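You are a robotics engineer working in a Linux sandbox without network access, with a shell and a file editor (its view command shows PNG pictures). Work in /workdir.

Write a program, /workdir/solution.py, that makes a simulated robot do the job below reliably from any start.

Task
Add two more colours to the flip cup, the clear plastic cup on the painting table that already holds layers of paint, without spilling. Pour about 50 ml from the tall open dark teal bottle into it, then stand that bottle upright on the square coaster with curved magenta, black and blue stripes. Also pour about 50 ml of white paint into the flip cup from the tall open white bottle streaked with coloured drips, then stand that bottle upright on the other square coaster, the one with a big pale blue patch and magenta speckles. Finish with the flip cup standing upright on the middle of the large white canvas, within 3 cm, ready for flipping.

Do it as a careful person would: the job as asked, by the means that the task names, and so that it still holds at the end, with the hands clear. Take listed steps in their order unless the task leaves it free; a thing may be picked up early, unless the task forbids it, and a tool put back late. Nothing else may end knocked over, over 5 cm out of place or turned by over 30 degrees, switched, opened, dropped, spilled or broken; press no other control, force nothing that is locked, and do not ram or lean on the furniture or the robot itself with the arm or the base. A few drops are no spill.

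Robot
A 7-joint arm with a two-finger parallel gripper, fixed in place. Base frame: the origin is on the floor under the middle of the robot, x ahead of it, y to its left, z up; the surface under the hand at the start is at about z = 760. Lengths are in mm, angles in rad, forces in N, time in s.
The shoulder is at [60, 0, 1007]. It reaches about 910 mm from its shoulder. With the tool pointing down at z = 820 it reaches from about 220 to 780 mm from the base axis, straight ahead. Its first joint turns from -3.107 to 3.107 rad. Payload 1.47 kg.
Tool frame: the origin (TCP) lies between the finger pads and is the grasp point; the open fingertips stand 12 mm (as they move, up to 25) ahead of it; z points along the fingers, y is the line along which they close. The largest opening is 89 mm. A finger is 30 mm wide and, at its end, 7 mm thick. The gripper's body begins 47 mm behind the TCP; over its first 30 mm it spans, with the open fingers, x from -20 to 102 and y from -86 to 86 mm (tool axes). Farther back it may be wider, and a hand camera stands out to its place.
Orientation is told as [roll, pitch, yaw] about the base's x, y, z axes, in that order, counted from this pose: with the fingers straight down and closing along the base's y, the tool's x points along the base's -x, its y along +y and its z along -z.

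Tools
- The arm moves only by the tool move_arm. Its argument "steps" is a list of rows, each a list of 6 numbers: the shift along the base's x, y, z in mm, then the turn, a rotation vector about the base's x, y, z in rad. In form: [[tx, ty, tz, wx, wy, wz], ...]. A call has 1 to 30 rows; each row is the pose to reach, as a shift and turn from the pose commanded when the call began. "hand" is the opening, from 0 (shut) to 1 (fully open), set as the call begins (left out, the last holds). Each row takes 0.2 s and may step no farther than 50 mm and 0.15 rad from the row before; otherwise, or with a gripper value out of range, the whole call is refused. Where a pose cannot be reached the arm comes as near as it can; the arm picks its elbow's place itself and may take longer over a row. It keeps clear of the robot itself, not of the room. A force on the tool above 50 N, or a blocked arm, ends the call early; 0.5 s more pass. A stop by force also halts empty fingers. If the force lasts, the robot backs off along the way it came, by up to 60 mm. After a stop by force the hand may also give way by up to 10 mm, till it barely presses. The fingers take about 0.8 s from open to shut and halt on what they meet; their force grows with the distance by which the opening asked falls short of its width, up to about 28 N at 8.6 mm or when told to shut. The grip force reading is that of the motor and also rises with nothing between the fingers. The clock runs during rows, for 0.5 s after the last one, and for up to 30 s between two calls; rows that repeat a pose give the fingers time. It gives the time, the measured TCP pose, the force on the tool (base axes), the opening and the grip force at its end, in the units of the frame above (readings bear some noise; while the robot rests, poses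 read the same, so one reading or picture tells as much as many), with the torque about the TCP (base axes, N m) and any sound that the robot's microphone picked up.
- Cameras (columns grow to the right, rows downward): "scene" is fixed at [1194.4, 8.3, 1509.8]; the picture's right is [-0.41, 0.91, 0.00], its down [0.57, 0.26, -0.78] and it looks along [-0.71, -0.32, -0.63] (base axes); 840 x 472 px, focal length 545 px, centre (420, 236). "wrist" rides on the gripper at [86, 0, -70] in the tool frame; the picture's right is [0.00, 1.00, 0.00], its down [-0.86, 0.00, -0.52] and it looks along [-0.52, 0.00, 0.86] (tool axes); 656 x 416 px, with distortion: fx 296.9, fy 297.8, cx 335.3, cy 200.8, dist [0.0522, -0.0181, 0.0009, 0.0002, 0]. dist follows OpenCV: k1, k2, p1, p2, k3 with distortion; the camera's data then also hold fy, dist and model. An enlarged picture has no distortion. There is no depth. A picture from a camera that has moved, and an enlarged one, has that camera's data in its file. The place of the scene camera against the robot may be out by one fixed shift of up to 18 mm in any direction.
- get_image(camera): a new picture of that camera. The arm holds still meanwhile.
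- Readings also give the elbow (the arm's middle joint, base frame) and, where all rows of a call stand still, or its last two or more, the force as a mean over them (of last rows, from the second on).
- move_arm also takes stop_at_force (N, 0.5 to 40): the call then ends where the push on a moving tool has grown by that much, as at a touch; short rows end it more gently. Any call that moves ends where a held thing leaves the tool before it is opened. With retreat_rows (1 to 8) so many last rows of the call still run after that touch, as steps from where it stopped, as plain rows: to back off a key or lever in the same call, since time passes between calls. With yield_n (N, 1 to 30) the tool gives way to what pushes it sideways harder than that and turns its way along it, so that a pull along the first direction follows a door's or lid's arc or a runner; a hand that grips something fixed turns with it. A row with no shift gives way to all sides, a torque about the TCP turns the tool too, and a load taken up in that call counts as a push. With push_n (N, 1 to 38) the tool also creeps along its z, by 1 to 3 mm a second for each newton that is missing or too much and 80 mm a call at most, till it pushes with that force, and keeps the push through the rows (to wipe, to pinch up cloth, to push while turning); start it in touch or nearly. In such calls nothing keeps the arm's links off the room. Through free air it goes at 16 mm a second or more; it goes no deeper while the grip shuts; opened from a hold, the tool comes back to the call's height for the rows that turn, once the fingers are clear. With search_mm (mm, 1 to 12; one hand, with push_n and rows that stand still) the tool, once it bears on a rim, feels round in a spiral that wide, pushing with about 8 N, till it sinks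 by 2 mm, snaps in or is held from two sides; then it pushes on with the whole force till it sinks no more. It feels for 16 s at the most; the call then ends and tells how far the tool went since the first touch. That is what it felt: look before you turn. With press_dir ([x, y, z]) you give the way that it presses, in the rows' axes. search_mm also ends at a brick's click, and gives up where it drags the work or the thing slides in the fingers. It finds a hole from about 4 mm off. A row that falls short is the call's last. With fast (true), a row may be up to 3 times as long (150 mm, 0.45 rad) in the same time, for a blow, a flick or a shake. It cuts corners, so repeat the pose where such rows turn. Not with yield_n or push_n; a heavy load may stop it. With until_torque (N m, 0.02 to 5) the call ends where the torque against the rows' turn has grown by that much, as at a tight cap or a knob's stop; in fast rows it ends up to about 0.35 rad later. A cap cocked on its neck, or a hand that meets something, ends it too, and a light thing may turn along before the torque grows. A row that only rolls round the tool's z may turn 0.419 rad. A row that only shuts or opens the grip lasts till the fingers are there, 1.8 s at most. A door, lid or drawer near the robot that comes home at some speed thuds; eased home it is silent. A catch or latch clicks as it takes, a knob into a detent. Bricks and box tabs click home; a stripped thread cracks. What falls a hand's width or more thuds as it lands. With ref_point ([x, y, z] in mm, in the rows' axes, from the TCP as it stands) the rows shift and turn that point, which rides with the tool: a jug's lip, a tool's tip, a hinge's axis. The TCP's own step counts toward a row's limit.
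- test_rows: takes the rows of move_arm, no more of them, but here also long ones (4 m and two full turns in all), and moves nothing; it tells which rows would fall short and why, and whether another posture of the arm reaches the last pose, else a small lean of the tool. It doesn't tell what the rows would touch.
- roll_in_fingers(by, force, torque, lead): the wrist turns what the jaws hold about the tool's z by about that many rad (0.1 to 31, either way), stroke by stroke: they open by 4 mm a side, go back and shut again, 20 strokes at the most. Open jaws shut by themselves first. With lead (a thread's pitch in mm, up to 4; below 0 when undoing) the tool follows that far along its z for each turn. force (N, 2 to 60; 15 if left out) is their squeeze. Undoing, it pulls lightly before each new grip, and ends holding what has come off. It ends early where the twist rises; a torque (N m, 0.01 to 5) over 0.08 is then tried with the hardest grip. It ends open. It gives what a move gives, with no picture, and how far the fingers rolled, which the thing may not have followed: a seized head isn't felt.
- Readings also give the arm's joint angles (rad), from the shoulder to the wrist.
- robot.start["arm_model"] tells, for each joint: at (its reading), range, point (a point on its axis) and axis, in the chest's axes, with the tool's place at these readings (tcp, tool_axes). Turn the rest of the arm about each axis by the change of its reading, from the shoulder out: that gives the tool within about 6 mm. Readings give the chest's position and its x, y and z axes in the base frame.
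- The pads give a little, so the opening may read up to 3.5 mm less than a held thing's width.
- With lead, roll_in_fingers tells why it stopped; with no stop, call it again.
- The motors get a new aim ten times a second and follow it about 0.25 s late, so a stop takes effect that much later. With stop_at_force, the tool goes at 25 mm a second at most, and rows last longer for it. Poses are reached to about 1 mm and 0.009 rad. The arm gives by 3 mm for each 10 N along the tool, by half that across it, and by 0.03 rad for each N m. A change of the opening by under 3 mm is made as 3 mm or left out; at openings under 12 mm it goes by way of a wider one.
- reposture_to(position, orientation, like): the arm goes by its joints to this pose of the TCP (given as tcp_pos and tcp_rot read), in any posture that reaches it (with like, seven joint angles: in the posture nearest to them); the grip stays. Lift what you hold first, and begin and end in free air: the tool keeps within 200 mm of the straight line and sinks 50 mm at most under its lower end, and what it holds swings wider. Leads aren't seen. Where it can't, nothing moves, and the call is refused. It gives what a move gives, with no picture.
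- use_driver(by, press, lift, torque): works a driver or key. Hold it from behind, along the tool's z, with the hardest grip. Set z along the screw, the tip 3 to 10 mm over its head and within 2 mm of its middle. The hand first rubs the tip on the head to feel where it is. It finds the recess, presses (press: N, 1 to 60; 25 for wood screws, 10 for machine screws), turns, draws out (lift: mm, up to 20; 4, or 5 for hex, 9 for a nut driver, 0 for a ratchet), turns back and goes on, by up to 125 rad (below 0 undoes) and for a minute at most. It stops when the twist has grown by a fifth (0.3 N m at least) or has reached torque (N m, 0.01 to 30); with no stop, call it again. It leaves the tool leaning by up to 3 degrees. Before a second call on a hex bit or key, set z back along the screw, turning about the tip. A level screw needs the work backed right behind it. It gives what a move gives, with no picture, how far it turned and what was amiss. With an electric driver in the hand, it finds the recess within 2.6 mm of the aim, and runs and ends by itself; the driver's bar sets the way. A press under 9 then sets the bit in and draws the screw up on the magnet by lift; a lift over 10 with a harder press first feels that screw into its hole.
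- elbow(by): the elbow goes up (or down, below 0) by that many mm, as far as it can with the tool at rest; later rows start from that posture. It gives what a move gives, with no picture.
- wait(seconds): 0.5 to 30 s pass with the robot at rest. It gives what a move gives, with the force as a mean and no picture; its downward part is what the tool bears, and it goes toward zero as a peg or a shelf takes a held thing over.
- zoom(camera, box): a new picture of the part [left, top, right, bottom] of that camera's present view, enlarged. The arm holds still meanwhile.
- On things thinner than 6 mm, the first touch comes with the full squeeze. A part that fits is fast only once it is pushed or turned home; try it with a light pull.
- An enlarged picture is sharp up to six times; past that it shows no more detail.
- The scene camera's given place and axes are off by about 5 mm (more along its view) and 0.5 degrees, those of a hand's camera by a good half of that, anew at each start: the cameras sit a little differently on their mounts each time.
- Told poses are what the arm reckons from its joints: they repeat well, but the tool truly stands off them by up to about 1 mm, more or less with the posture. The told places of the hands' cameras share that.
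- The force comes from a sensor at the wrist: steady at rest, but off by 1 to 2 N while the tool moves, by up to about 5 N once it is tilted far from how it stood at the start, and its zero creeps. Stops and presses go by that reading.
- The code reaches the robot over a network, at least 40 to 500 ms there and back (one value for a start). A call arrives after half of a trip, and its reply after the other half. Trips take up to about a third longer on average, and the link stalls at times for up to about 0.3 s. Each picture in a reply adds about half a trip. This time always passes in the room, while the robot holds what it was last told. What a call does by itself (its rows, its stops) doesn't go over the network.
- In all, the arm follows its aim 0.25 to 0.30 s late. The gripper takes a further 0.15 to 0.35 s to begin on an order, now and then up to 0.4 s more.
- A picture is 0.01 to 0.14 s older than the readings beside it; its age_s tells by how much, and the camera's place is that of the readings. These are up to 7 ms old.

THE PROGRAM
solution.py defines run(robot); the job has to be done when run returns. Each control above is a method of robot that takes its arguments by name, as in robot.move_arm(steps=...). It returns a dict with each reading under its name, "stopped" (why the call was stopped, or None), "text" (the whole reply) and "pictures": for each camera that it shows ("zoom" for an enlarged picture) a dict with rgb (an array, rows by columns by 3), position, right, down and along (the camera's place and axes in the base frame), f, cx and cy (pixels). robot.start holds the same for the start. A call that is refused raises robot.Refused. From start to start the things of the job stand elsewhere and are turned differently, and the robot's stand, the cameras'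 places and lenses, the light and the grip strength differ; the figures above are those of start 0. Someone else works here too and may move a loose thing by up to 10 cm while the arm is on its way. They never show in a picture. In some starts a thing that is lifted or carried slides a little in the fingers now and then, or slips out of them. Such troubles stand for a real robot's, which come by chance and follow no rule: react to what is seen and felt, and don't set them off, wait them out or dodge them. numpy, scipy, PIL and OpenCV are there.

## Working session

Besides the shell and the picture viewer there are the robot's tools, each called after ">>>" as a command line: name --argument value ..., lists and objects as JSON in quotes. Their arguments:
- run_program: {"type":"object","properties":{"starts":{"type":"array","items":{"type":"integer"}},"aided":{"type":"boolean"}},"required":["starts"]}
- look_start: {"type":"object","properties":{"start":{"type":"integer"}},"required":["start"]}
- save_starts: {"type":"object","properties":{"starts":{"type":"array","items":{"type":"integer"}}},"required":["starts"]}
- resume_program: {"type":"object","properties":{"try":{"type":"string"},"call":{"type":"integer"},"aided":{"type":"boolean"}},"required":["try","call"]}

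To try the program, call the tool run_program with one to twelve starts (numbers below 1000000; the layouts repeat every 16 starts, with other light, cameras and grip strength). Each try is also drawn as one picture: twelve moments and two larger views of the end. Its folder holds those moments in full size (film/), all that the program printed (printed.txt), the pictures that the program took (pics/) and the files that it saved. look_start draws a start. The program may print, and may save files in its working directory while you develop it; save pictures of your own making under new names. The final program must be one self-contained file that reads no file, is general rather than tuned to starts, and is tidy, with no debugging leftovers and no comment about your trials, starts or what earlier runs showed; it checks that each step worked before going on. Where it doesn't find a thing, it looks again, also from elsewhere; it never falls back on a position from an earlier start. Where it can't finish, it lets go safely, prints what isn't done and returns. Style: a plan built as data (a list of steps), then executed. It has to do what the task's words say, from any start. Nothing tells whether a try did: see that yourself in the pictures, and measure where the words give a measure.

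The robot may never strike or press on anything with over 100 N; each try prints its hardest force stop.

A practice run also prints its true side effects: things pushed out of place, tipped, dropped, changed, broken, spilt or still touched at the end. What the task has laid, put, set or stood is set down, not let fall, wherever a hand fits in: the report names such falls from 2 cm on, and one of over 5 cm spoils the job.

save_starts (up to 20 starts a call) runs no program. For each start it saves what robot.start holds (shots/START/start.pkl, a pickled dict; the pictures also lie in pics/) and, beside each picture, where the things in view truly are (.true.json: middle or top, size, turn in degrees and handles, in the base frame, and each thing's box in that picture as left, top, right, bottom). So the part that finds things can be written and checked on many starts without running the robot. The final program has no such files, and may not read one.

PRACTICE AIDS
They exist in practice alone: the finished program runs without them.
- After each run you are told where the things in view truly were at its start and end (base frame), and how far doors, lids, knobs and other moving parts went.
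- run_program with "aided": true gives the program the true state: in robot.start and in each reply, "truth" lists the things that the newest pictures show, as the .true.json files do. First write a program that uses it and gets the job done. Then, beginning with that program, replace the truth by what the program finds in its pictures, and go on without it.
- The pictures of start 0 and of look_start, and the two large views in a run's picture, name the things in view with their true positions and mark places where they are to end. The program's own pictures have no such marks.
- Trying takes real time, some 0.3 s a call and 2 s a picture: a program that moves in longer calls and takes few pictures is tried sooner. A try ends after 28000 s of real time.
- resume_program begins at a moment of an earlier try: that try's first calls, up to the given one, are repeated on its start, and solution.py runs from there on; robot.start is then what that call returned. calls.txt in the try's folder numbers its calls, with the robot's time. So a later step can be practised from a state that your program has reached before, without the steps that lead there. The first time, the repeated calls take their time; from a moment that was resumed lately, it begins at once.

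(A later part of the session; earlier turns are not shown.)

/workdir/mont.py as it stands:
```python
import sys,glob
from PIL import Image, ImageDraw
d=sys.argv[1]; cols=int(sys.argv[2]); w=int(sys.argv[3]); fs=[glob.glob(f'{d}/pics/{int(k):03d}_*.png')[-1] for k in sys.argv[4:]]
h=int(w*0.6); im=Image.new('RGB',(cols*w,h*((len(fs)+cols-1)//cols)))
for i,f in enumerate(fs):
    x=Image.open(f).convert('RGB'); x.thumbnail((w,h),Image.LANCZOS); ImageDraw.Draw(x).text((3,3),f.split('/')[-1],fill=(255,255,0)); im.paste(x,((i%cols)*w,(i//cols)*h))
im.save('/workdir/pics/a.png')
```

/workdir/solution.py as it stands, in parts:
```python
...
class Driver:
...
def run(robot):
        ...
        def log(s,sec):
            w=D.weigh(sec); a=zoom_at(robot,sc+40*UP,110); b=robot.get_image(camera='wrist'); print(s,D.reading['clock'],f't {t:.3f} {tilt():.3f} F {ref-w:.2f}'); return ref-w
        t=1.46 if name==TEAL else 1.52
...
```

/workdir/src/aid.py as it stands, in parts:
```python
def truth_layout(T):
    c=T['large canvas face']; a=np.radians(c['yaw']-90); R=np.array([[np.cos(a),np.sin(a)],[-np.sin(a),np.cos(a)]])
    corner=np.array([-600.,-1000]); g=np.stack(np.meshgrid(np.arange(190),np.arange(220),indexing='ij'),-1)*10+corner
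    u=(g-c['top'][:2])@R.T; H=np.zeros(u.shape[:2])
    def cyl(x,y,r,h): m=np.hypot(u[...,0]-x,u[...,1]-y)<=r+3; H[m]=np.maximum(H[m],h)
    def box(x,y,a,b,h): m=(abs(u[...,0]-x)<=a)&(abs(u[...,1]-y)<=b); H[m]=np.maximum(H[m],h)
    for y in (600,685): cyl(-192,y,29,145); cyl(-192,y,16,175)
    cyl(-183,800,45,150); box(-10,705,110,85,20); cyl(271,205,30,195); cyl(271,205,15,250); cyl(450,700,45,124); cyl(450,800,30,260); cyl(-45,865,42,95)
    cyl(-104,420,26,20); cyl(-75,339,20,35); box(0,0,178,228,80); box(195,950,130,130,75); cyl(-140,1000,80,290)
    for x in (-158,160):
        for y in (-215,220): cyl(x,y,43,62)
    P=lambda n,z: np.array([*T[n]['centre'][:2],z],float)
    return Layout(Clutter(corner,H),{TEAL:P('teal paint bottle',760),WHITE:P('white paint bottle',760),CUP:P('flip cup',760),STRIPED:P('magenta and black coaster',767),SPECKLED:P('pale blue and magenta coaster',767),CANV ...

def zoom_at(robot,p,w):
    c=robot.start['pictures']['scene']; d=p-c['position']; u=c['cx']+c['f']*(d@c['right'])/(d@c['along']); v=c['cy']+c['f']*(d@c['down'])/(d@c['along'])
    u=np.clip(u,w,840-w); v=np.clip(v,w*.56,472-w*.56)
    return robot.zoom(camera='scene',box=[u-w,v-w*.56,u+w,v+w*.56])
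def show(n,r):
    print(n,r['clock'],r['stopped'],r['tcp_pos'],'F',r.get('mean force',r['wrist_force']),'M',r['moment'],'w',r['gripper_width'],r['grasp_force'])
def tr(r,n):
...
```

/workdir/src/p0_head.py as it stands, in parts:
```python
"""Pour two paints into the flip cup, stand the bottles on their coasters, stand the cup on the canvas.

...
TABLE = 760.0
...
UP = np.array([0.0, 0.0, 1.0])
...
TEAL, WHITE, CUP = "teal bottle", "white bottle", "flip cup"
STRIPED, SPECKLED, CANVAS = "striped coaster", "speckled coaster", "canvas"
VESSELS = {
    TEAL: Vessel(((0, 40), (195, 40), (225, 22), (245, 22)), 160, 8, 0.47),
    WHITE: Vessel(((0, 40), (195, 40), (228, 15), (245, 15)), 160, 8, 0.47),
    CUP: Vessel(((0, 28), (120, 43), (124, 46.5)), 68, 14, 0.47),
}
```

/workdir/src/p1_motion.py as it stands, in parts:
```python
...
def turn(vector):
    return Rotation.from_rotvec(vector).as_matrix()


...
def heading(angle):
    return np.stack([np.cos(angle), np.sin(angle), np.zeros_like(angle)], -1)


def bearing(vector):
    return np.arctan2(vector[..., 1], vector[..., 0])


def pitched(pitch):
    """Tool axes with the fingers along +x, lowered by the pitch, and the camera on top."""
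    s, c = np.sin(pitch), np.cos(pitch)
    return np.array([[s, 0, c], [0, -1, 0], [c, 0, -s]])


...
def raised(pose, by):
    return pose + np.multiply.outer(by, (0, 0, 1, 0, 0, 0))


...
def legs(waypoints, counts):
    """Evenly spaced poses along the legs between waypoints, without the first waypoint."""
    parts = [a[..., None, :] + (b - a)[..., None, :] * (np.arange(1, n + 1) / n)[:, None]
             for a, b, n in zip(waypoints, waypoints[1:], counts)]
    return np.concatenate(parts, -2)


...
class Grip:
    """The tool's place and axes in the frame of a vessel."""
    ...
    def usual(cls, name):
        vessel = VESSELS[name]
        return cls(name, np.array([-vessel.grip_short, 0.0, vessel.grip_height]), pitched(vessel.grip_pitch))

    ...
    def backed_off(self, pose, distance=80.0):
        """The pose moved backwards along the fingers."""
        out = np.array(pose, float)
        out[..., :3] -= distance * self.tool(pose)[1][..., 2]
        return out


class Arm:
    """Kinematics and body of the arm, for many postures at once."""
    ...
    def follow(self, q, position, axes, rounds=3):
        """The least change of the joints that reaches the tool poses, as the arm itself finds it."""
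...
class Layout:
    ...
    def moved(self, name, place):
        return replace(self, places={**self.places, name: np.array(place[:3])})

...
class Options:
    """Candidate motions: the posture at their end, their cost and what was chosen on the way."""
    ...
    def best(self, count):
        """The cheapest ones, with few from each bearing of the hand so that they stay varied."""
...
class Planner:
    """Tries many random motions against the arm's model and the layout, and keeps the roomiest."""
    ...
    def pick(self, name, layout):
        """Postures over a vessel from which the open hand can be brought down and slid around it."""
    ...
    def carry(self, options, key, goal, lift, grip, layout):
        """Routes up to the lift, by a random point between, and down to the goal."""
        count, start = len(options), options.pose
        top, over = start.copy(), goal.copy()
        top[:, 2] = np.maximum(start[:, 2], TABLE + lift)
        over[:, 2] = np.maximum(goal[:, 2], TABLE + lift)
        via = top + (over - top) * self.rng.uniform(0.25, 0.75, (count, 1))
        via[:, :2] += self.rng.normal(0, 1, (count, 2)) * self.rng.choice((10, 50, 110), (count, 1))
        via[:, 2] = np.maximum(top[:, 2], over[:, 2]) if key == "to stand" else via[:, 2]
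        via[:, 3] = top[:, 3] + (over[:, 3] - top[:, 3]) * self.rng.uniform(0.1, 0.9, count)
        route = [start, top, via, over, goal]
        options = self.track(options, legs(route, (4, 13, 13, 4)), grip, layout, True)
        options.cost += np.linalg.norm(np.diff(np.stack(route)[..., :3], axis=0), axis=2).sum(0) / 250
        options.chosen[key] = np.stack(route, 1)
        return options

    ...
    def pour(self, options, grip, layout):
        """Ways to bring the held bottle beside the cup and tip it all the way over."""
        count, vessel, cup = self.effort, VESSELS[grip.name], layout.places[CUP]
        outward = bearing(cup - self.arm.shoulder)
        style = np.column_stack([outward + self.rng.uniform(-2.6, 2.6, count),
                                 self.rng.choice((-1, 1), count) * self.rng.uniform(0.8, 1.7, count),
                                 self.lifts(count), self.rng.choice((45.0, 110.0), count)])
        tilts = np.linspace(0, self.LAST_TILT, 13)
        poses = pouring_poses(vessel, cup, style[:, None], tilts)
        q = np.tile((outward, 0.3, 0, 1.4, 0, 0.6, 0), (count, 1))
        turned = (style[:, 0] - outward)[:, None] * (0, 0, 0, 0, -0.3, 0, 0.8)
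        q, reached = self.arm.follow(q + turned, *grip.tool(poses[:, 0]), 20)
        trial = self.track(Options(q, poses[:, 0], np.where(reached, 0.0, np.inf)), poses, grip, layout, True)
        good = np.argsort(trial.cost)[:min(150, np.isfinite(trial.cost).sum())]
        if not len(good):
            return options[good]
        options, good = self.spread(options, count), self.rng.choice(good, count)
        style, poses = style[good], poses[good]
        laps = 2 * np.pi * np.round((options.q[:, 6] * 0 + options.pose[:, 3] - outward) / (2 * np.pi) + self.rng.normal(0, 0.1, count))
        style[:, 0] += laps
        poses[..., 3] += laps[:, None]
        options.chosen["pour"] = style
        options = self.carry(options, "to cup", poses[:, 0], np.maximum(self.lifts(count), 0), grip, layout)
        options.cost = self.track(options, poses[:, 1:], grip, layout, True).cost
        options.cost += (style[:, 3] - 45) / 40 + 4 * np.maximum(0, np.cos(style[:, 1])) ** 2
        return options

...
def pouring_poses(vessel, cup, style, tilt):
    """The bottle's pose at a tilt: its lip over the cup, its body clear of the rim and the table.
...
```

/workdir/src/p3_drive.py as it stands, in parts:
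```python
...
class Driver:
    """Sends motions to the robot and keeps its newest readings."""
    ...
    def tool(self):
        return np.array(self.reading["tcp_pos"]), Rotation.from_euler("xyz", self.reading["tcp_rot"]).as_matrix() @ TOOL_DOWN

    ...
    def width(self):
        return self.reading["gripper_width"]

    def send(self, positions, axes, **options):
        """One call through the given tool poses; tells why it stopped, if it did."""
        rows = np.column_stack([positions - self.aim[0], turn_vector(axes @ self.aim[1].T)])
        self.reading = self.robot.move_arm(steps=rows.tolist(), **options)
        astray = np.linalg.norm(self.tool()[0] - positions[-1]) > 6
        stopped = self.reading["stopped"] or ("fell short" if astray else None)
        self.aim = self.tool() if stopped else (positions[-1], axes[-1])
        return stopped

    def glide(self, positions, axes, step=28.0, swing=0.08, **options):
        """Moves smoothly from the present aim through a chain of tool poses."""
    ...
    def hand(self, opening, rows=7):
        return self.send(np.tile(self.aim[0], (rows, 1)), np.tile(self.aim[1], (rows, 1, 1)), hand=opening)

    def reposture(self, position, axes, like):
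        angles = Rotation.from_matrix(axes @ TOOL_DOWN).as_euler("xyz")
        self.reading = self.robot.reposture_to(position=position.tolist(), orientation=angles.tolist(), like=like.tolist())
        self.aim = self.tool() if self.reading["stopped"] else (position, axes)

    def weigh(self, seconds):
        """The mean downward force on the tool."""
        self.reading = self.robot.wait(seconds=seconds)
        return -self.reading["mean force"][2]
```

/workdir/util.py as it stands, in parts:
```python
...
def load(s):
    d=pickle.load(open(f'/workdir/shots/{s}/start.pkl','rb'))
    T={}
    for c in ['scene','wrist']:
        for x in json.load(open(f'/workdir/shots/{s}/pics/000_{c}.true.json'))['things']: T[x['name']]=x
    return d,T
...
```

```bash
cd /workdir; sed -i 's/options.cost += (style\[:, 3\] - 45) \/ 40 + 4 \* np.maximum(0, np.cos(style\[:, 1\])) \*\* 2/options.cost += (style[:, 3] - 45) \/ 40 + 30 * np.cos(style[:, 1]) ** 2/' src/p1_motion.py
cat > src/exp3.py <<'E'
import json
NAMES={TEAL:'teal paint bottle',WHITE:'white paint bottle',CUP:'flip cup',STRIPED:'magenta and black coaster',SPECKLED:'pale blue and magenta coaster',CANVAS:'large canvas face'}
VIEWS=[(600,-50,0),(600,-25,0),(600,0,0),(600,25,0),(600,50,0),(400,65,0),(400,22,0),(400,-22,0),(400,-65,0),(200,-50,90),(200,0,90),(200,50,90)]
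def run(robot):
    np.set_printoptions(precision=2,suppress=True,linewidth=200)
    T={t['name']:t for t in robot.start['truth']}; L=truth_layout(T); arm=Arm(robot.start); pl=Planner(arm); D=Driver(robot); log=[]; held=[None]
    def note(tag,r,**k):
        nonlocal L
        now={t['name']:t for t in r.get('truth',[])}
        for n,t in now.items():
            key='centre' if 'centre' in t else 'top'
            if n in T and n!=NAMES.get(held[0]) and np.linalg.norm(np.subtract(t[key],T[n][key]))>3:
                print('MOVED',tag,r['clock'],n,T[n][key],t[key],t.get('tilt'),'tcp',r['tcp_pos'])
                for a,b in NAMES.items():
                    if b==n: L=L.moved(a,[*t[key][:2],L.places[a][2]])
            T[n]=t
        log.append(dict(tag=tag,clock=r['clock'],tcp=r['tcp_pos'],rot=r['tcp_rot'],w=r['gripper_width'],truth={a:now[b] for a,b in NAMES.items() if b in now},**k)); json.dump(log,open('log.json','w'))
    def pic(tag,cam='wrist',**k): note(tag,robot.get_image(camera=cam),**k)
    def go(poses,g,**k):
        s=D.glide(*g.tool(poses),**k)
        if s: print('STOP',D.reading['clock'],s[:150],D.reading['tcp_pos'],D.width)
        return s
    c=robot.start['pictures']['scene']; p=c['position']+c['along']*(TABLE-c['position'][2])/c['along'][2]; b0=bearing(p-arm.shoulder)
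    pos,ax=D.tool(); D.glide(np.array([[*pos[:2],max(pos[2],1200)]]),ax[None])
    for r,b,y in VIEWS:
        b=b0+np.radians(b); ax=turn((b+np.radians(y))*UP)@pitched(1.03); pos=arm.shoulder*(1,1,0)+r*heading(b)+1300*UP-ax@(86,0,-70)
        q,ok=arm.follow(np.array([[b,-0.3,0,1.3,0,1.0,-np.radians(y)]]),pos[None],ax[None],30)
        try: D.reposture(pos,ax,q[0])
        except robot.Refused as e: print('refused',e); continue
        if np.abs(D.q-q[0]).max()>0.2 or D.reading['stopped']: print(r,b,q,ok,D.q,D.reading['stopped'])
        pic('survey')
    note('cupzoom',zoom_at(robot,L.places[CUP]+60*UP,70))
    def here(pose): return Options(D.q[None],pose[None],np.zeros(1))
    def first(o): o=o.best(1); return {k:v[0] for k,v in o.chosen.items()},o.cost
    for name,stand in [(TEAL,STRIPED),(WHITE,SPECKLED),(CUP,CANVAS)]:
        g=Grip.usual(name)
        for attempt in range(3):
            o=pl.pick(name,L).best(40)
            if name!=CUP: o=pl.pour(o,g,L).best(40)
            c,cost=first(pl.stand(o,L.places[stand],g,L))
            D.reposture(*g.tool(c['pick'][0]),c['posture']); pic('above',name=name); pic('above','scene'); go(c['pick'][1:2],g); pic('before',name=name)
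            if np.linalg.norm(L.places[name]-c['pick'][2,:3])<3:
                go(g.backed_off(c['pick'][2:3],50),g); pic('near',name=name)
                if np.linalg.norm(L.places[name]-c['pick'][2,:3])<3: break
            go(c['pick'][1:2],g); go(c['pick'][0:1],g)
        pose=c['pick'][2]; go(pose[None],g,step=8); w0=D.weigh(2); pic('around',name=name); held[0]=name
        if name==CUP:
            final=[73,70,67][int(T['large canvas face']['top'][0]+T['large canvas face']['top'][1])//10%3]
            for w in range(79,final-1,-3): D.hand(w/89,5); print('cup',w,D.width,D.reading['grasp_force'])
        else: D.hand(0)
        pic('gripped',name=name); pose=raised(pose,20); go(pose[None],g,step=8); weight=D.weigh(2)-w0; pic('lifted',name=name); print(name,'weight %.2f'%weight,D.width,cost)
        if name!=CUP:
            for attempt in range(3):
                c,cost=first(pl.stand(pl.pour(here(pose),g,L).best(40),L.places[stand],g,L)); cup=L.places[CUP]; style=c['pour']
                P=lambda t: pouring_poses(VESSELS[name],cup,style,np.atleast_1d(t))
                if go(legs(list(c['to cup']),(2,10,10,2)),g): pic('stop','scene'); return
                pic('atcup','scene'); go(P(np.linspace(0,.6,12)),g); pic('look',name=name,style=list(style)); 
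                if np.linalg.norm(cup-L.places[CUP])<3: break
                go(P(np.linspace(.6,0,12)),g); pose=P(0)[0]
            def cupzoom(tag):
                pos,ax=D.tool(); d=(cup+85*UP-pos-ax@(86,0,-70))@ax@np.array([[0,1,0],[-0.857,0,-0.515],[-0.515,0,0.857]]).T
                u,v=np.clip(335+297*d[0]/d[2],130,526),np.clip(200+297*d[1]/d[2],100,316); note(tag,robot.zoom(camera='wrist',box=[u-130,v-100,u+130,v+100]))
            cupzoom('lookzoom'); t=1.40
            if go(P(np.linspace(.6,t,20)),g): pic('stop','scene'); return
            ws=[D.weigh(1)]; total=0; out=''
            while t<1.8:
                t+=0.02 if t<1.49 else 0.01; D.send(*g.tool(P(t))); a=D.weigh(.5); pic('tilt',t=t,name=name); b=D.weigh(1); ws.append((a+b)/2); out+=f' {t:.2f}:{ws[0]-a:.2f},{ws[0]-b:.2f}'
                ref=np.median(ws[-9:-3]) if len(ws)>5 else np.median(ws)
                if len(ws)>3 and ref-ws[-1]>0.2 and ref-ws[-2]>0.08: break
            for i in range(25):
                w=D.weigh(1); out+=f' {ref-w:.2f}'
                if ref-w>0.55: break
            pic('end',name=name); t-=0.12; D.send(*g.tool(P(t))); out+=f' back {ref-D.weigh(2):.2f}'; print(style,out)
            go(P(np.linspace(t,.6,20)),g); pic('look',name=name); cupzoom('lookzoom'); go(P(np.linspace(.6,0,12)),g); pose=P(0)[0]
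        for attempt in range(3):
            spot=L.places[stand]; c,cost=first(pl.stand(here(pose),spot,g,L)); path=legs(list(c['to stand']),(2,10,10,2))
            if go(path[:17],g): pic('stop','scene'); return
            pic('way',name=name)
            if go(path[17:],g): pic('stop','scene'); return
            pic('over',name=name); pic('over','scene'); pose=path[-1]
            if np.linalg.norm(spot-L.places[stand])<3: break
        D.glide(*g.tool(raised(c['leave'][:1],-10)),step=3,stop_at_force=2); print('down',D.tool()[0][2]-g.tool(c['leave'][0])[0][2],'lifts',c['to stand'][:,2]-760); D.hand(1)
        go(c['leave'][1:2],g); pic('after',name=name); go(c['leave'][2:],g); pic('left',name=name); L=L.moved(name,L.places[stand]); note('cupzoom',zoom_at(robot,L.places[CUP]+60*UP,70)); held[0]=None
E
cat src/p0_head.py src/p1_motion.py src/p3_drive.py src/aid.py src/exp3.py > solution.py; python3 -c "import solution"
```

```text
(no output)
```

>>> run_program --starts '[0,1,3]' --aided true

```text
start 0: the program crashed; ended at 7 s after 3 calls; force stops 0; side effects: none; picture: runs/008_start0/film.png
truly, at the start (base frame, mm): teal paint bottle middle [264.0, -143.0, 882.0], turned 3.0 degrees; flip cup middle [513.0, -279.0, 822.0], turned -119.0 degrees; magenta and black coaster middle [502.0, -83.0, 763.0], turned -144.0 degrees; white paint bottle middle [279.0, -281.0, 882.0], turned 90.0 degrees; pale blue and magenta coaster middle [795.0, -289.0, 763.0], turned -163.0 degrees; large canvas face top [450.0, -600.0, 839.0], turned 90.0 degrees; magenta paint bottle cap middle [260.0, 0.0, 925.0], turned 90.0 degrees; black paint bottle cap middle [255.0, 85.0, 925.0], turned 90.0 degrees; torch gas knob middle [241.0, 200.0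, 909.0], turned to 0.0 degrees (shut 0.0, open 120.0); magenta paint bottle middle [260.0, 0.0, 845.0], turned 90.0 degrees; black paint bottle middle [255.0, 85.0, 845.0], turned 90.0 degrees; kitchen scale middle [440.0, 105.0, 769.0], turned 90.0 degrees; kitchen scale tare button middle [526.0, 160.0, 779.0], slid to -0.0 (shut 0.0, open 2.0); butane torch middle [267.0, 200.0, 831.0], turned 90.0 degrees
truly, at the end (base frame, mm): teal paint bottle middle [264.0, -143.0, 882.0], turned 3.0 degrees; flip cup middle [513.0, -279.0, 822.0], turned -119.0 degrees; magenta and black coaster middle [502.0, -83.0, 763.0], turned -144.0 degrees; white paint bottle middle [279.0, -281.0, 882.0], turned 90.0 degrees; pale blue and magenta coaster middle [795.0, -289.0, 763.0], turned -163.0 degrees; large canvas face top [450.0, -600.0, 839.0], turned 90.0 degrees
truly, parts that move: torch gas knob turns from 0 (shut) to 120 (open) degrees: 0 at the start, 0 to 0 on the way, 0 at the end; kitchen scale tare button slides from 0 (shut) to 2 (open) mm: -0 at the start, -0 to -0 on the way, -0 at the end
Traceback (most recent call last):
  File "solution.py", line 537, in run
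    pic('survey')
    ~~~^^^^^^^^^^
  File "solution.py", line 524, in pic
    def pic(tag,cam='wrist',**k): note(tag,robot.get_image(camera=cam),**k)
                                  ~~~~^^^^^^^^^^^^^^^^^^^^^^^^^^^^^^^^^^^^^
  File "solution.py", line 523, in note
    log.append(dict(tag=tag,clock=r['clock'],tcp=r['tcp_pos'],rot=r['tcp_rot'],w=r['gripper_width'],truth={a:now[b] for a,b in NAMES.items() if b in now},**k)); json.dump(log,open('log.json','w'))
                                  ~^^^^^^^^^
KeyError: 'clock'

start 1: the program crashed; ended at 6 s after 3 calls; force stops 0; side effects: none; picture: runs/008_start1/film.png
truly, at the start (base frame, mm): teal paint bottle middle [149.0, 298.0, 882.0], turned -78.0 degrees; flip cup middle [280.0, 626.0, 822.0], turned 161.0 degrees; magenta and black coaster middle [138.0, 577.0, 763.0], turned -152.0 degrees; white paint bottle middle [331.0, 329.0, 882.0], turned -180.0 degrees; pale blue and magenta coaster middle [188.0, 804.0, 763.0], turned -172.0 degrees; large canvas face top [650.0, 500.0, 839.0], turned 180.0 degrees; magenta paint bottle cap middle [50.0, 310.0, 925.0], turned 180.0 degrees; black paint bottle cap middle [-35.0, 305.0, 925.0], turned 180.0 degrees; magenta paint bottle middle [50.0, 310.0, 845.0], turned -180.0 degrees; black paint bottle middle [-35.0, 305.0, 845.0], turned -180.0 degrees; torch gas knob middle [-150.0, 291.0, 909.0], turned to 0.0 degrees (shut 0.0, open 120.0); teal paint bottle cap middle [230.0, 396.0, 770.0], turned 180.0 degrees; white paint bottle cap middle [311.0, 425.0, 778.0], turned 135.0 degrees; butane torch middle [-150.0, 317.0, 831.0], turned 180.0 degrees; plastic riser middle [418.0, 342.0, 791.0], turned 180.0 degrees
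truly, at the end (base frame, mm): teal paint bottle middle [149.0, 298.0, 882.0], turned -78.0 degrees; flip cup middle [280.0, 626.0, 822.0], turned 161.0 degrees; magenta and black coaster middle [138.0, 577.0, 763.0], turned -152.0 degrees; white paint bottle middle [331.0, 329.0, 882.0], turned -180.0 degrees; pale blue and magenta coaster middle [188.0, 804.0, 763.0], turned -172.0 degrees; large canvas face top [650.0, 500.0, 839.0], turned 180.0 degrees
truly, parts that move: torch gas knob turns from 0 (shut) to 120 (open) degrees: 0 at the start, 0 to 0 on the way, 0 at the end
Traceback (most recent call last):
  File "solution.py", line 537, in run
    pic('survey')
    ~~~^^^^^^^^^^
  File "solution.py", line 524, in pic
    def pic(tag,cam='wrist',**k): note(tag,robot.get_image(camera=cam),**k)
                                  ~~~~^^^^^^^^^^^^^^^^^^^^^^^^^^^^^^^^^^^^^
  File "solution.py", line 523, in note
    log.append(dict(tag=tag,clock=r['clock'],tcp=r['tcp_pos'],rot=r['tcp_rot'],w=r['gripper_width'],truth={a:now[b] for a,b in NAMES.items() if b in now},**k)); json.dump(log,open('log.json','w'))
                                  ~^^^^^^^^^
KeyError: 'clock'

start 3: the program crashed; ended at 6 s after 3 calls; force stops 0; side effects: none; picture: runs/008_start3/film.png
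truly, at the start (base frame, mm): teal paint bottle middle [5.0, 392.0, 882.0], turned -91.0 degrees; flip cup middle [236.0, 541.0, 822.0], turned -71.0 degrees; magenta and black coaster middle [39.0, 589.0, 763.0], turned 100.0 degrees; white paint bottle middle [232.0, 329.0, 882.0], turned 180.0 degrees; pale blue and magenta coaster middle [202.0, 692.0, 763.0], turned -62.0 degrees; large canvas face top [550.0, 500.0, 839.0], turned 180.0 degrees; plastic riser middle [318.0, 342.0, 791.0], turned 180.0 degrees
truly, at the end (base frame, mm): teal paint bottle middle [5.0, 392.0, 882.0], turned -91.0 degrees; flip cup middle [236.0, 541.0, 822.0], turned -71.0 degrees; magenta and black coaster middle [39.0, 589.0, 763.0], turned 100.0 degrees; white paint bottle middle [232.0, 329.0, 882.0], turned 180.0 degrees; pale blue and magenta coaster middle [202.0, 692.0, 763.0], turned -62.0 degrees; large canvas face top [550.0, 500.0, 839.0], turned 180.0 degrees
Traceback (most recent call last):
  File "solution.py", line 537, in run
    pic('survey')
    ~~~^^^^^^^^^^
  File "solution.py", line 524, in pic
    def pic(tag,cam='wrist',**k): note(tag,robot.get_image(camera=cam),**k)
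                                  ~~~~^^^^^^^^^^^^^^^^^^^^^^^^^^^^^^^^^^^^^
  File "solution.py", line 523, in note
    log.append(dict(tag=tag,clock=r['clock'],tcp=r['tcp_pos'],rot=r['tcp_rot'],w=r['gripper_width'],truth={a:now[b] for a,b in NAMES.items() if b in now},**k)); json.dump(log,open('log.json','w'))
                                  ~^^^^^^^^^
KeyError: 'clock'
```

```bash
cd /workdir; sed -i "s/r\['clock'\]/D.reading['clock']/g; s/r\['tcp_pos'\]/D.reading['tcp_pos']/g; s/r\['tcp_rot'\]/D.reading['tcp_rot']/g; s/r\['gripper_width'\]/D.width/g" src/exp3.py; cat src/p0_head.py src/p1_motion.py src/p3_drive.py src/aid.py src/exp3.py > solution.py
```

```text
(no output)
```

>>> run_program --starts '[1]' --aided true

```text
start 1: the program ran to its end; ended at 407 s after 279 calls; force stops 0; side effects: none; picture: runs/009_start1/film.png
truly, at the start (base frame, mm): teal paint bottle middle [149.0, 298.0, 882.0], turned -78.0 degrees; flip cup middle [280.0, 626.0, 822.0], turned 161.0 degrees; magenta and black coaster middle [138.0, 577.0, 763.0], turned -152.0 degrees; white paint bottle middle [331.0, 329.0, 882.0], turned -180.0 degrees; pale blue and magenta coaster middle [188.0, 804.0, 763.0], turned -172.0 degrees; large canvas face top [650.0, 500.0, 839.0], turned 180.0 degrees; magenta paint bottle cap middle [50.0, 310.0, 925.0], turned 180.0 degrees; black paint bottle cap middle [-35.0, 305.0, 925.0], turned 180.0 degrees; magenta paint bottle middle [50.0, 310.0, 845.0], turned -180.0 degrees; black paint bottle middle [-35.0, 305.0, 845.0], turned -180.0 degrees; torch gas knob middle [-150.0, 291.0, 909.0], turned to 0.0 degrees (shut 0.0, open 120.0); teal paint bottle cap middle [230.0, 396.0, 770.0], turned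 180.0 degrees; white paint bottle cap middle [311.0, 425.0, 778.0], turned 135.0 degrees; butane torch middle [-150.0, 317.0, 831.0], turned 180.0 degrees; plastic riser middle [418.0, 342.0, 791.0], turned 180.0 degrees
truly, at the end (base frame, mm): teal paint bottle middle [135.0, 577.0, 889.0], turned -140.0 degrees; flip cup middle [650.0, 502.0, 901.0], turned 141.0 degrees; magenta and black coaster middle [138.0, 577.0, 763.0], turned -152.0 degrees; white paint bottle middle [189.0, 804.0, 889.0], turned 164.0 degrees; pale blue and magenta coaster middle [188.0, 804.0, 763.0], turned -172.0 degrees; large canvas middle [650.0, 500.0, 830.0], turned 180.0 degrees; plastic riser middle [870.0, 347.0, 791.0], turned 180.0 degrees; plastic riser middle [418.0, 342.0, 791.0], turned -180.0 degrees; plastic riser middle [444.0, 661.0, 791.0], turned -180.0 degrees; grey paint bottle cap middle [445.0, 771.0, 978.0], turned 180.0 degrees
truly, parts that move: torch gas knob turns from 0 (shut) to 120 (open) degrees: 0 at the start, 0 to 0 on the way, 0 at the end; pouring medium pump slides from 0 (shut) to 13 (open) mm: -0 at the start, -0 to -0 on the way, -0 at the end; kitchen scale tare button slides from 0 (shut) to 2 (open) mm: -0 at the start, -0 to -0 on the way, -0 at the end; torch igniter slides from 0 (shut) to 6 (open) mm: -0 at the start, -0 to -0 on the way, -0 at the end
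42.0, 791.0] [444.0, 661.0, 791.0] 0 tcp [270.1, 591.1, 1195.5]
MOVED look 73.7 plastic riser [444.0, 661.0, 791.0] [418.0, 342.0, 791.0] 0 tcp [248.4, 551.8, 1065.5]
[ -3.65  -1.57 275.   110.  ]  1.42:-0.13,-0.13 1.44:-0.13,-0.10 1.46:-0.09,-0.09 1.48:-0.18,-0.17 1.50:-0.16,-0.17 1.51:-0.09,-0.07 1.52:-0.16,-0.17 1.53:-0.28,-0.23 1.54:-0.17,-0.16 1.55:0.01,0.08 1.56:0.31,0.38 0.62 back 0.71
MOVED way 147.8 clean stir stick [20.0, 704.0, 761.0] [-10.0, 708.0, 761.0] 0 tcp [173.3, 569.8, 1132.5]
MOVED over 151.0 plastic riser [418.0, 342.0, 791.0] [444.0, 661.0, 791.0] 0 tcp [146.8, 576.3, 951.2]
down 15.600000000000023 lifts [275. 275. 275. 150.  32.]
MOVED left 161.4 plastic riser [444.0, 661.0, 791.0] [418.0, 342.0, 791.0] 0 tcp [246.9, 567.9, 1070.1]
MOVED left 161.4 clean stir stick [-10.0, 708.0, 761.0] [20.0, 704.0, 761.0] 0 tcp [246.9, 567.9, 1070.1]
MOVED before 173.0 plastic riser [418.0, 342.0, 791.0] [444.0, 661.0, 791.0] 0 tcp [397.7, 285.4, 956.0]
white bottle weight 3.93 79.2 [12.82]
MOVED look 202.6 plastic riser [444.0, 661.0, 791.0] [418.0, 342.0, 791.0] 0 tcp [246.8, 557.5, 1066.3]
[  2.41  -1.4  275.   110.  ]  1.42:-0.02,-0.02 1.44:-0.10,-0.09 1.46:0.02,0.00 1.48:-0.01,-0.02 1.50:0.02,0.01 1.51:0.01,0.01 1.52:-0.16,-0.15 1.53:0.03,0.00 1.54:0.06,0.10 1.55:0.14,0.12 1.56:-0.01,0.01 1.57:-0.03,-0.08 1.58:-0.12,-0.13 1.59:-0.04,-0.06 1.60:-0.02,-0.01 1.61:-0.08,-0.08 1.62:-0.10,-0.12 1.63:-0.07,-0.07 1.64:-0.21,-0.21 1.65:-0.21,-0.21 1.66:-0.26,-0.31 1.67:-0.24,-0.22 1.68:-0.05,0.23 1.69:0.33,0.47 0.71 back 0.89
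MOVED way 335.1 clean stir stick [20.0, 704.0, 761.0] [-10.0, 708.0, 761.0] 0 tcp [205.5, 752.1, 1079.9]
MOVED way 335.1 plastic riser [418.0, 342.0, 791.0] [444.0, 661.0, 791.0] 0 tcp [205.5, 752.1, 1079.9]
down 0.39999999999997726 lifts [275. 275. 275.  45.  32.]
MOVED above 356.0 plastic riser [444.0, 661.0, 791.0] [418.0, 342.0, 791.0] 0 tcp [310.4, 547.4, 1069.9]
MOVED before 360.7 clean stir stick [-10.0, 708.0, 761.0] [20.0, 704.0, 761.0] 0 tcp [310.9, 546.2, 864.1]
MOVED near 362.9 clean stir stick [20.0, 704.0, 761.0] [-10.0, 708.0, 761.0] 0 tcp [300.7, 571.6, 851.2]
cup 79 78.4 0.0
cup 76 76.5 3.3
cup 73 74.9 8.6
cup 70 73.3 12.9
flip cup weight 4.54 72.8 [3.24]
MOVED way 391.3 plastic riser [418.0, 342.0, 791.0] [876.0, 682.0, 791.0] 0 tcp [590.5, 508.8, 977.6]
down 0.8999999999999773 lifts [ 20. 150. 150. 150. 104.]
MOVED left 405.6 plastic riser [876.0, 682.0, 791.0] [444.0, 661.0, 791.0] 0 tcp [652.0, 384.4, 1069.5]
```

```bash
cd /workdir; grep -v "riser\|stick" runs/009_start1/printed.txt | cut -c1-260; python3 - <<'E'
import json,glob
L=json.load(open('runs/009_start1/log.json')); fs=sorted(glob.glob('runs/009_start1/pics/*.png'))[2:]
print(len(L),len(fs)); print(' '.join(f"{f.split('/')[-1][:3]}:{l['tag']}" for l,f in zip(L,fs) if l['tag']!='tilt'))
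E
python3 mont.py runs/009_start1 3 600 $(ls runs/009_start1/pics | grep wrist.png | sed -n 2,13p | cut -c1-3)
```

```text
refused it found no way there; nothing moved
teal bottle weight 4.75 77.6 [15.93]
[ -3.65  -1.57 275.   110.  ]  1.42:-0.13,-0.13 1.44:-0.13,-0.10 1.46:-0.09,-0.09 1.48:-0.18,-0.17 1.50:-0.16,-0.17 1.51:-0.09,-0.07 1.52:-0.16,-0.17 1.53:-0.28,-0.23 1.54:-0.17,-0.16 1.55:0.01,0.08 1.56:0.31,0.38 0.62 back 0.71
down 15.600000000000023 lifts [275. 275. 275. 150.  32.]
white bottle weight 3.93 79.2 [12.82]
[  2.41  -1.4  275.   110.  ]  1.42:-0.02,-0.02 1.44:-0.10,-0.09 1.46:0.02,0.00 1.48:-0.01,-0.02 1.50:0.02,0.01 1.51:0.01,0.01 1.52:-0.16,-0.15 1.53:0.03,0.00 1.54:0.06,0.10 1.55:0.14,0.12 1.56:-0.01,0.01 1.57:-0.03,-0.08 1.58:-0.12,-0.13 1.59:-0.04,-0.06 1.60
down 0.39999999999997726 lifts [275. 275. 275.  45.  32.]
cup 79 78.4 0.0
cup 76 76.5 3.3
cup 73 74.9 8.6
cup 70 73.3 12.9
flip cup weight 4.54 72.8 [3.24]
down 0.8999999999999773 lifts [ 20. 150. 150. 150. 104.]
98 98
004:survey 006:survey 009:survey 011:survey 013:survey 017:survey 019:survey 021:survey 024:survey 026:survey 028:survey 030:cupzoom 033:above 034:above 036:before 038:near 043:around 045:gripped 049:lifted 052:atcup 054:look 055:lookzoom 112:end 117:look 118:lookzoom 122:way 125:over 126:over 130:after 133:left 134:cupzoom 136:above 138:above 140:before 142:near 146:around 148:gripped 151:lifted 154:atcup 156:look 157:lookzoom 265:end 270:look 271:lookzoom 274:way 276:over 277:over 281:after 283:left 284:cupzoom 286:above 287:above 289:before 291:near 294:around 300:gripped 303:lifted 305:way 307:over 308:over 312:after 314:left 315:cupzoom
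```

View /workdir/pics/a.png

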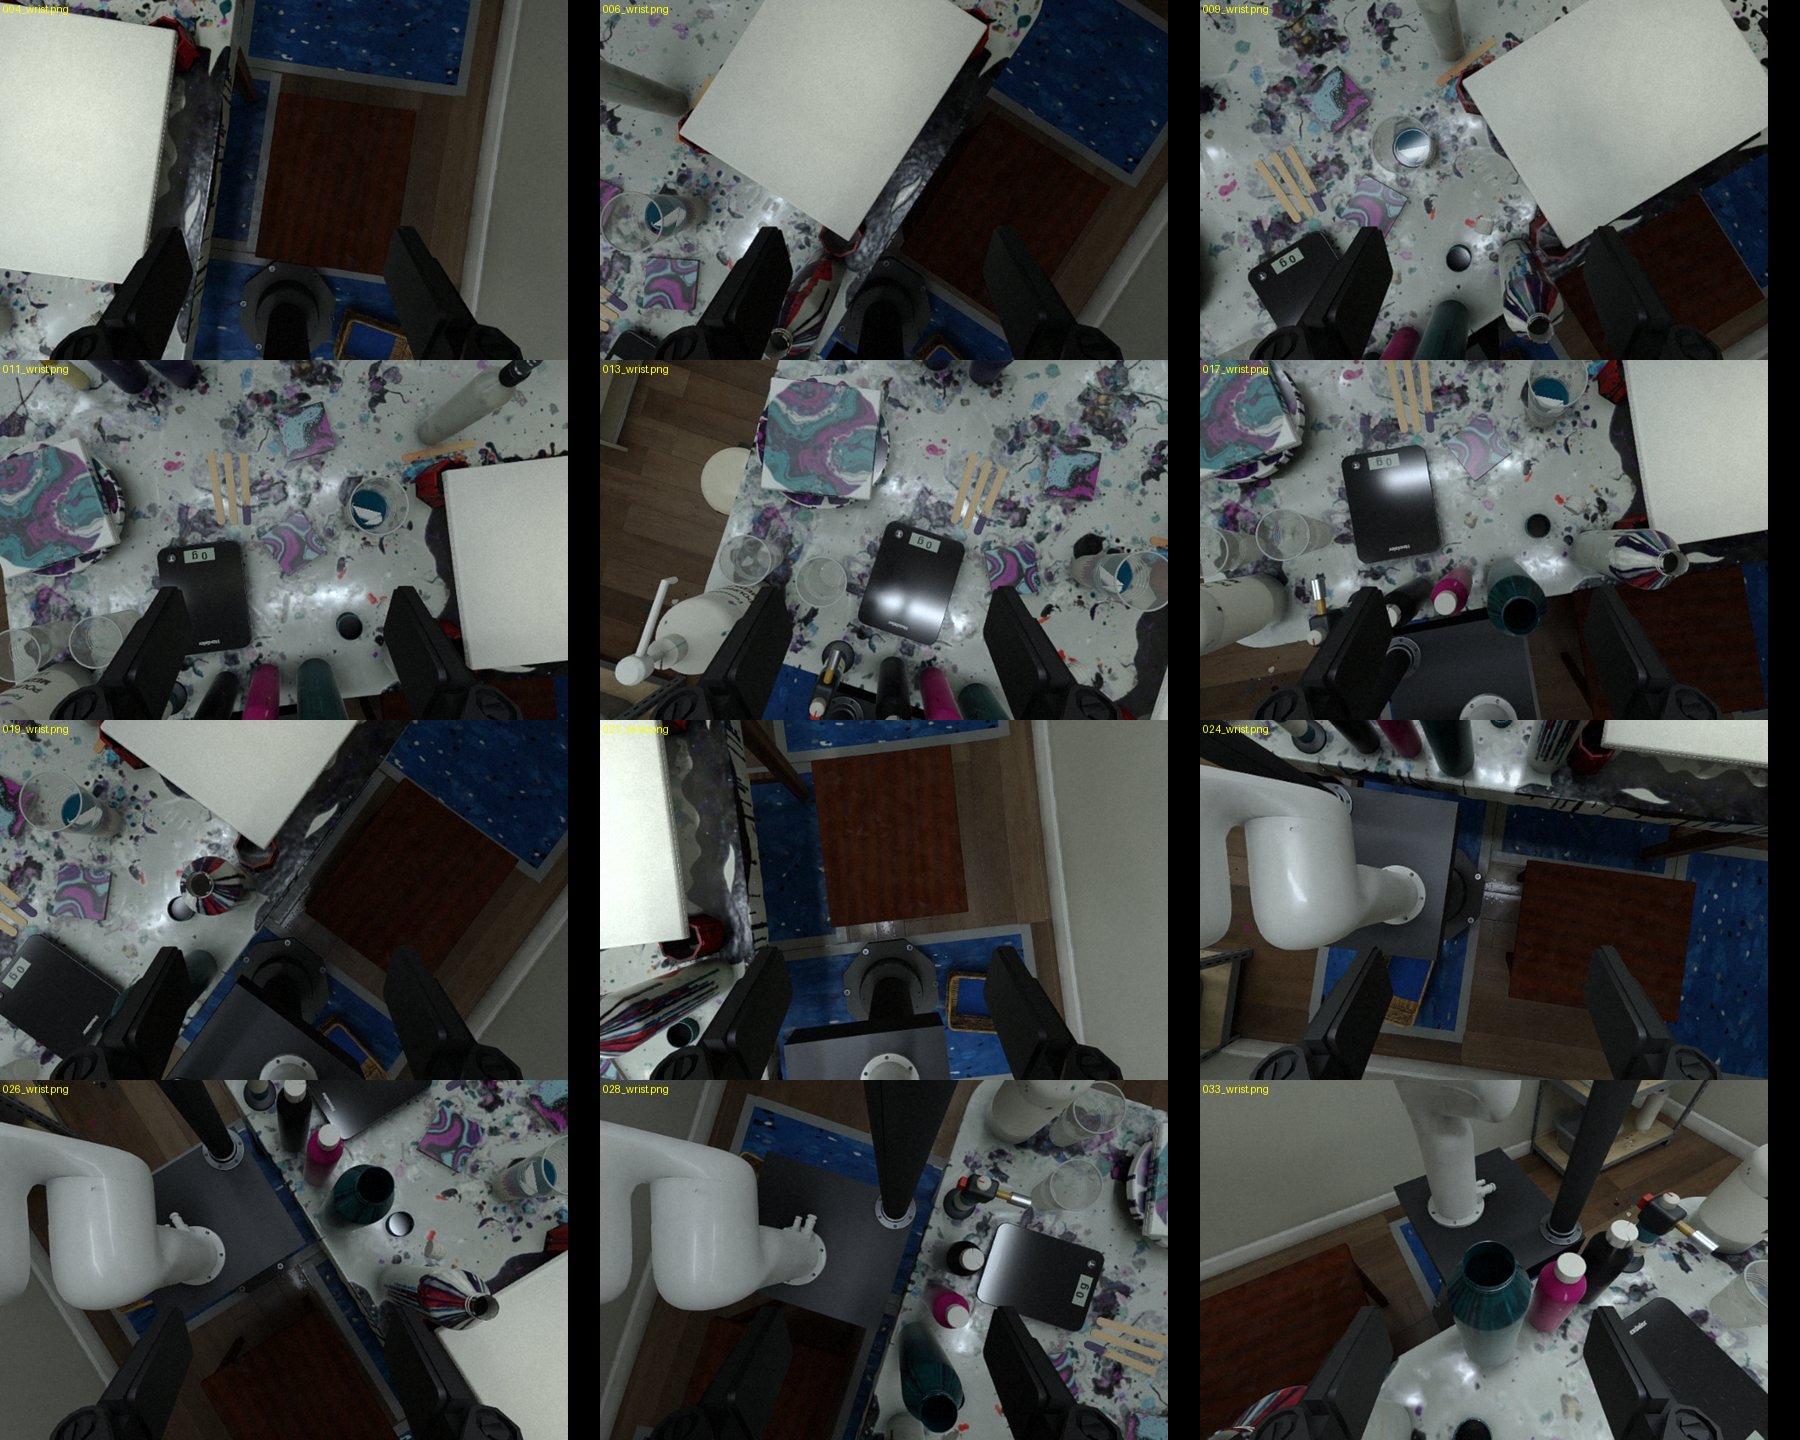

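```bash
cd /workdir; ls -l --time-style=full-iso runs/009_start1/pics/*.png | awk '{print substr($7,1,8), substr($9,22)}' | sed -n '1,200p' | tr '\n' ';' | cut -c1-2500; echo; ls -l --time-style=full-iso runs/009_start1/ ; head -50 runs/009_start1/calls.txt | cut -c1-120; ls -l --time-style=full-iso runs/ src
```

```text
00:00:00 000_scene.png;00:00:00 000_wrist.png;00:00:00 004_wrist.png;00:00:00 006_wrist.png;00:00:00 009_wrist.png;00:00:00 011_wrist.png;00:00:00 013_wrist.png;00:00:00 017_wrist.png;00:00:00 019_wrist.png;00:00:00 021_wrist.png;00:00:00 024_wrist.png;00:00:00 026_wrist.png;00:00:00 028_wrist.png;00:00:00 030_zoom.png;00:00:00 033_wrist.png;00:00:00 034_scene.png;00:00:00 036_wrist.png;00:00:00 038_wrist.png;00:00:00 043_wrist.png;00:00:00 045_wrist.png;00:00:00 049_wrist.png;00:00:00 052_scene.png;00:00:00 054_wrist.png;00:00:00 055_zoom.png;00:00:00 061_wrist.png;00:00:00 066_wrist.png;00:00:00 071_wrist.png;00:00:00 076_wrist.png;00:00:00 080_wrist.png;00:00:00 085_wrist.png;00:00:00 090_wrist.png;00:00:00 095_wrist.png;00:00:00 099_wrist.png;00:00:00 104_wrist.png;00:00:00 109_wrist.png;00:00:00 112_wrist.png;00:00:00 117_wrist.png;00:00:00 118_zoom.png;00:00:00 122_wrist.png;00:00:00 125_wrist.png;00:00:00 126_scene.png;00:00:00 130_wrist.png;00:00:00 133_wrist.png;00:00:00 134_zoom.png;00:00:00 136_wrist.png;00:00:00 138_scene.png;00:00:00 140_wrist.png;00:00:00 142_wrist.png;00:00:00 146_wrist.png;00:00:00 148_wrist.png;00:00:00 151_wrist.png;00:00:00 154_scene.png;00:00:00 156_wrist.png;00:00:00 157_zoom.png;00:00:00 163_wrist.png;00:00:00 167_wrist.png;00:00:00 171_wrist.png;00:00:00 176_wrist.png;00:00:00 180_wrist.png;00:00:00 184_wrist.png;00:00:00 189_wrist.png;00:00:00 193_wrist.png;00:00:00 197_wrist.png;00:00:00 202_wrist.png;00:00:00 206_wrist.png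;00:00:00 210_wrist.png;00:00:00 215_wrist.png;00:00:00 219_wrist.png;00:00:00 223_wrist.png;00:00:00 228_wrist.png;00:00:00 232_wrist.png;00:00:00 236_wrist.png;00:00:00 241_wrist.png;00:00:00 245_wrist.png;00:00:00 249_wrist.png;00:00:00 253_wrist.png;00:00:00 258_wrist.png;00:00:00 262_wrist.png;00:00:00 265_wrist.png;00:00:00 270_wrist.png;00:00:00 271_zoom.png;00:00:00 274_wrist.png;00:00:00 276_wrist.png;00:00:00 277_scene.png;00:00:00 281_wrist.png;00:00:00 283_wrist.png;00:00:00 284_zoom.png;00:00:00 286_wrist.png;00:00:00 287_scene.png;00:00:00 289_wrist.png;00:00:00 291_wrist.png;00:00:00 294_wrist.png;00:00:00 300_wrist.png;00:00:00 303_wrist.png;00:00:00 305_wrist.png;00:00:00 307_wrist.png;00:00:00 308_scene.png;00:00:00 312_wrist.png;00:00:00 314_wrist.png;00:00:00 315_zoom.png;

total 1740
-rw-r--r-- 1 agent agent    5448 1970-01-01 00:00:00.000000000 +0000 calls.txt
drwxr-xr-x 2 agent agent    4096 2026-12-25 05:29:13.330422459 +0000 film
-rw-r--r-- 1 agent agent 1613540 1970-01-01 00:00:00.000000000 +0000 film.png
-rw-r--r-- 1 agent agent  106249 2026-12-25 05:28:33.906422459 +0000 log.json
drwxr-xr-x 2 agent agent   12288 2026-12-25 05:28:33.861634705 +0000 pics
-rw-r--r-- 1 agent agent    2622 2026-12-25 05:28:32.254422459 +0000 printed.txt
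-rw-r--r-- 1 agent agent   30602 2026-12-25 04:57:34.914028136 +0000 solution.py
1 2.7 s move_arm
2 5.7 s reposture_to
3 6.0 s get_image
4 8.3 s reposture_to
5 8.6 s get_image
6 11.1 s reposture_to
7 11.4 s get_image
8 13.0 s reposture_to
9 13.3 s get_image
10 14.9 s reposture_to
11 15.2 s get_image
12 18.2 s reposture_to
13 18.5 s get_image
14 20.4 s reposture_to
15 20.7 s get_image
16 22.7 s reposture_to
17 22.9 s get_image
18 26.8 s reposture_to
19 27.1 s get_image
20 29.1 s reposture_to
21 29.4 s get_image
22 31.5 s reposture_to
23 31.8 s get_image
24 32.2 s zoom
25 40.1 s reposture_to
26 40.4 s get_image
27 40.8 s get_image
28 43.3 s move_arm
29 43.6 s get_image
30 45.6 s move_arm
31 45.8 s get_image
32 48.8 s move_arm
33 51.5 s wait
34 51.8 s get_image
35 54.6 s move_arm
36 54.9 s get_image
37 57.0 s move_arm
38 59.8 s wait
39 60.0 s get_image
40 70.3 s move_arm
41 70.6 s get_image
42 73.7 s move_arm
43 74.0 s get_image
44 74.4 s zoom
45 78.2 s move_arm
46 80.0 s wait
47 81.0 s move_arm
48 82.2 s wait
49 82.5 s get_image
50 84.4 s wait
runs/:
total 44
drwxr-xr-x 4 agent agent 4096 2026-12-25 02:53:31.550422459 +0000 002_start0
drwxr-xr-x 4 agent agent 4096 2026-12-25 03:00:53.926422459 +0000 003_start14
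drwxr-xr-x 4 agent agent 4096 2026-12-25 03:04:43.546422459 +0000 004_start11
drwxr-xr-x 4 agent agent 4096 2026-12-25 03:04:41.150422459 +0000 004_start13
drwxr-xr-x 4 agent agent 4096 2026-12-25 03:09:10.274422459 +0000 005_start6
drwxr-xr-x 4 agent agent 4096 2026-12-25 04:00:53.886422459 +0000 006_start0
drwxr-xr-x 4 agent agent 4096 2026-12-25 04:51:00.106422459 +0000 007_start0
drwxr-xr-x 4 agent agent 4096 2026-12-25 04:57:03.842422459 +0000 008_start0
drwxr-xr-x 4 agent agent 4096 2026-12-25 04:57:04.278422459 +0000 008_start1
drwxr-xr-x 4 agent agent 4096 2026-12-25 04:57:02.622422459 +0000 008_start3
drwxr-xr-x 4 agent agent 4096 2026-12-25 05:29:13.434422459 +0000 009_start1

src:
total 48
-rw-r--r-- 1 agent agent  1836 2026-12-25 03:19:37.976560117 +0000 aid.py
-rw-r--r-- 1 agent agent  2581 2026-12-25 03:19:37.982938803 +0000 exp1.py
-rw-r--r-- 1 agent agent  2745 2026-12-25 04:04:19.946422459 +0000 exp2.py
-rw-r--r-- 1 agent agent  6307 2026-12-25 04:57:14.480306076 +0000 exp3.py
-rw-r--r-- 1 agent agent  1354 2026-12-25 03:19:37.945716852 +0000 p0_head.py
-rw-r--r-- 1 agent agent 18226 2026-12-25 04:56:05.739177237 +0000 p1_motion.py
-rw-r--r-- 1 agent agent  2879 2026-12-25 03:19:37.938422459 +0000 p3_drive.py
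```

```bash
cd /workdir; python3 - <<'E'
import json,glob,numpy as np
L=json.load(open('runs/009_start1/log.json')); fs=sorted(glob.glob('runs/009_start1/pics/*.png'))[2:]
for l,f in zip(L,fs):
    if l['tag'] in('around','gripped','lifted','atcup','look','end','way','over','after'):
        n={'teal bottle':0,'white bottle':1}; 
        name='teal bottle' if l['clock']<165 else 'white bottle' if l['clock']<350 else 'flip cup'
        t=l['truth'].get(name); print(f[-13:-4],l['tag'],l['clock'],l['w'],t and (t['centre'],t['tilt'],round(np.linalg.norm(np.subtract(t['centre'],l['tcp'])),1)))
E
python3 mont.py runs/009_start1 4 460 36 38 45 49 54 55 61 99 104 109 112 117 118 122 125 130
```

```text
043_wrist around 51.5 88.8 ([149.0, 298.0, 882.0], 0, np.float64(38.9))
045_wrist gripped 54.6 77.6 ([149.0, 298.0, 882.0], 0, np.float64(38.9))
049_wrist lifted 59.8 77.6 ([150.0, 298.0, 902.0], 0, np.float64(38.5))
052_scene atcup 70.3 76.8 ([263.0, 595.0, 1152.0], 0, np.float64(44.2))
054_wrist look 73.7 76.8 ([230.0, 535.0, 1030.0], 34, np.float64(43.4))
112_wrist end 131.0 76.8 ([211.0, 502.0, 933.0], 89, np.float64(44.0))
117_wrist look 139.0 76.8 ([228.0, 533.0, 1027.0], 34, np.float64(48.3))
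122_wrist way 147.8 76.8 ([165.0, 572.0, 1085.0], 1, np.float64(48.3))
125_wrist over 151.0 76.8 ([138.0, 577.0, 899.0], 1, np.float64(52.9))
126_scene over 151.0 76.8 ([138.0, 577.0, 900.0], 1, np.float64(52.0))
130_wrist after 158.8 88.8 ([135.0, 577.0, 889.0], 0, np.float64(110.7))
146_wrist around 181.2 88.8 ([331.0, 329.0, 882.0], 0, np.float64(38.9))
148_wrist gripped 184.4 79.2 ([331.0, 329.0, 882.0], 0, np.float64(38.9))
151_wrist lifted 189.6 79.2 ([331.0, 329.0, 902.0], 0, np.float64(38.4))
154_scene atcup 199.2 79.2 ([266.0, 602.0, 1157.0], 0, np.float64(38.5))
156_wrist look 202.6 79.2 ([230.0, 545.0, 1035.0], 34, np.float64(37.7))
265_wrist end 317.9 79.2 ([209.0, 512.0, 941.0], 97, np.float64(38.6))
270_wrist look 326.1 78.7 ([230.0, 545.0, 1034.0], 34, np.float64(38.7))
274_wrist way 335.1 78.7 ([201.0, 758.0, 1042.0], 0, np.float64(38.6))
276_wrist over 338.1 78.7 ([189.0, 804.0, 914.0], 0, np.float64(38.4))
277_scene over 338.1 78.7 ([189.0, 804.0, 914.0], 0, np.float64(38.4))
281_wrist after 347.1 88.3 ([189.0, 804.0, 889.0], 0, np.float64(108.2))
294_wrist around 369.0 88.3 ([279.0, 627.0, 822.0], 0, np.float64(16.7))
300_wrist gripped 377.6 73.3 ([280.0, 628.0, 822.0], 0, np.float64(17.7))
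303_wrist lifted 382.9 72.8 ([279.0, 628.0, 842.0], 0, np.float64(17.3))
305_wrist way 391.3 72.8 ([590.0, 525.0, 971.0], 0, np.float64(17.5))
307_wrist over 393.9 72.8 ([650.0, 502.0, 926.0], 0, np.float64(17.0))
308_scene over 393.9 72.8 ([650.0, 503.0, 926.0], 0, np.float64(17.9))
312_wrist after 402.8 88.8 ([650.0, 502.0, 901.0], 0, np.float64(97.3))
```

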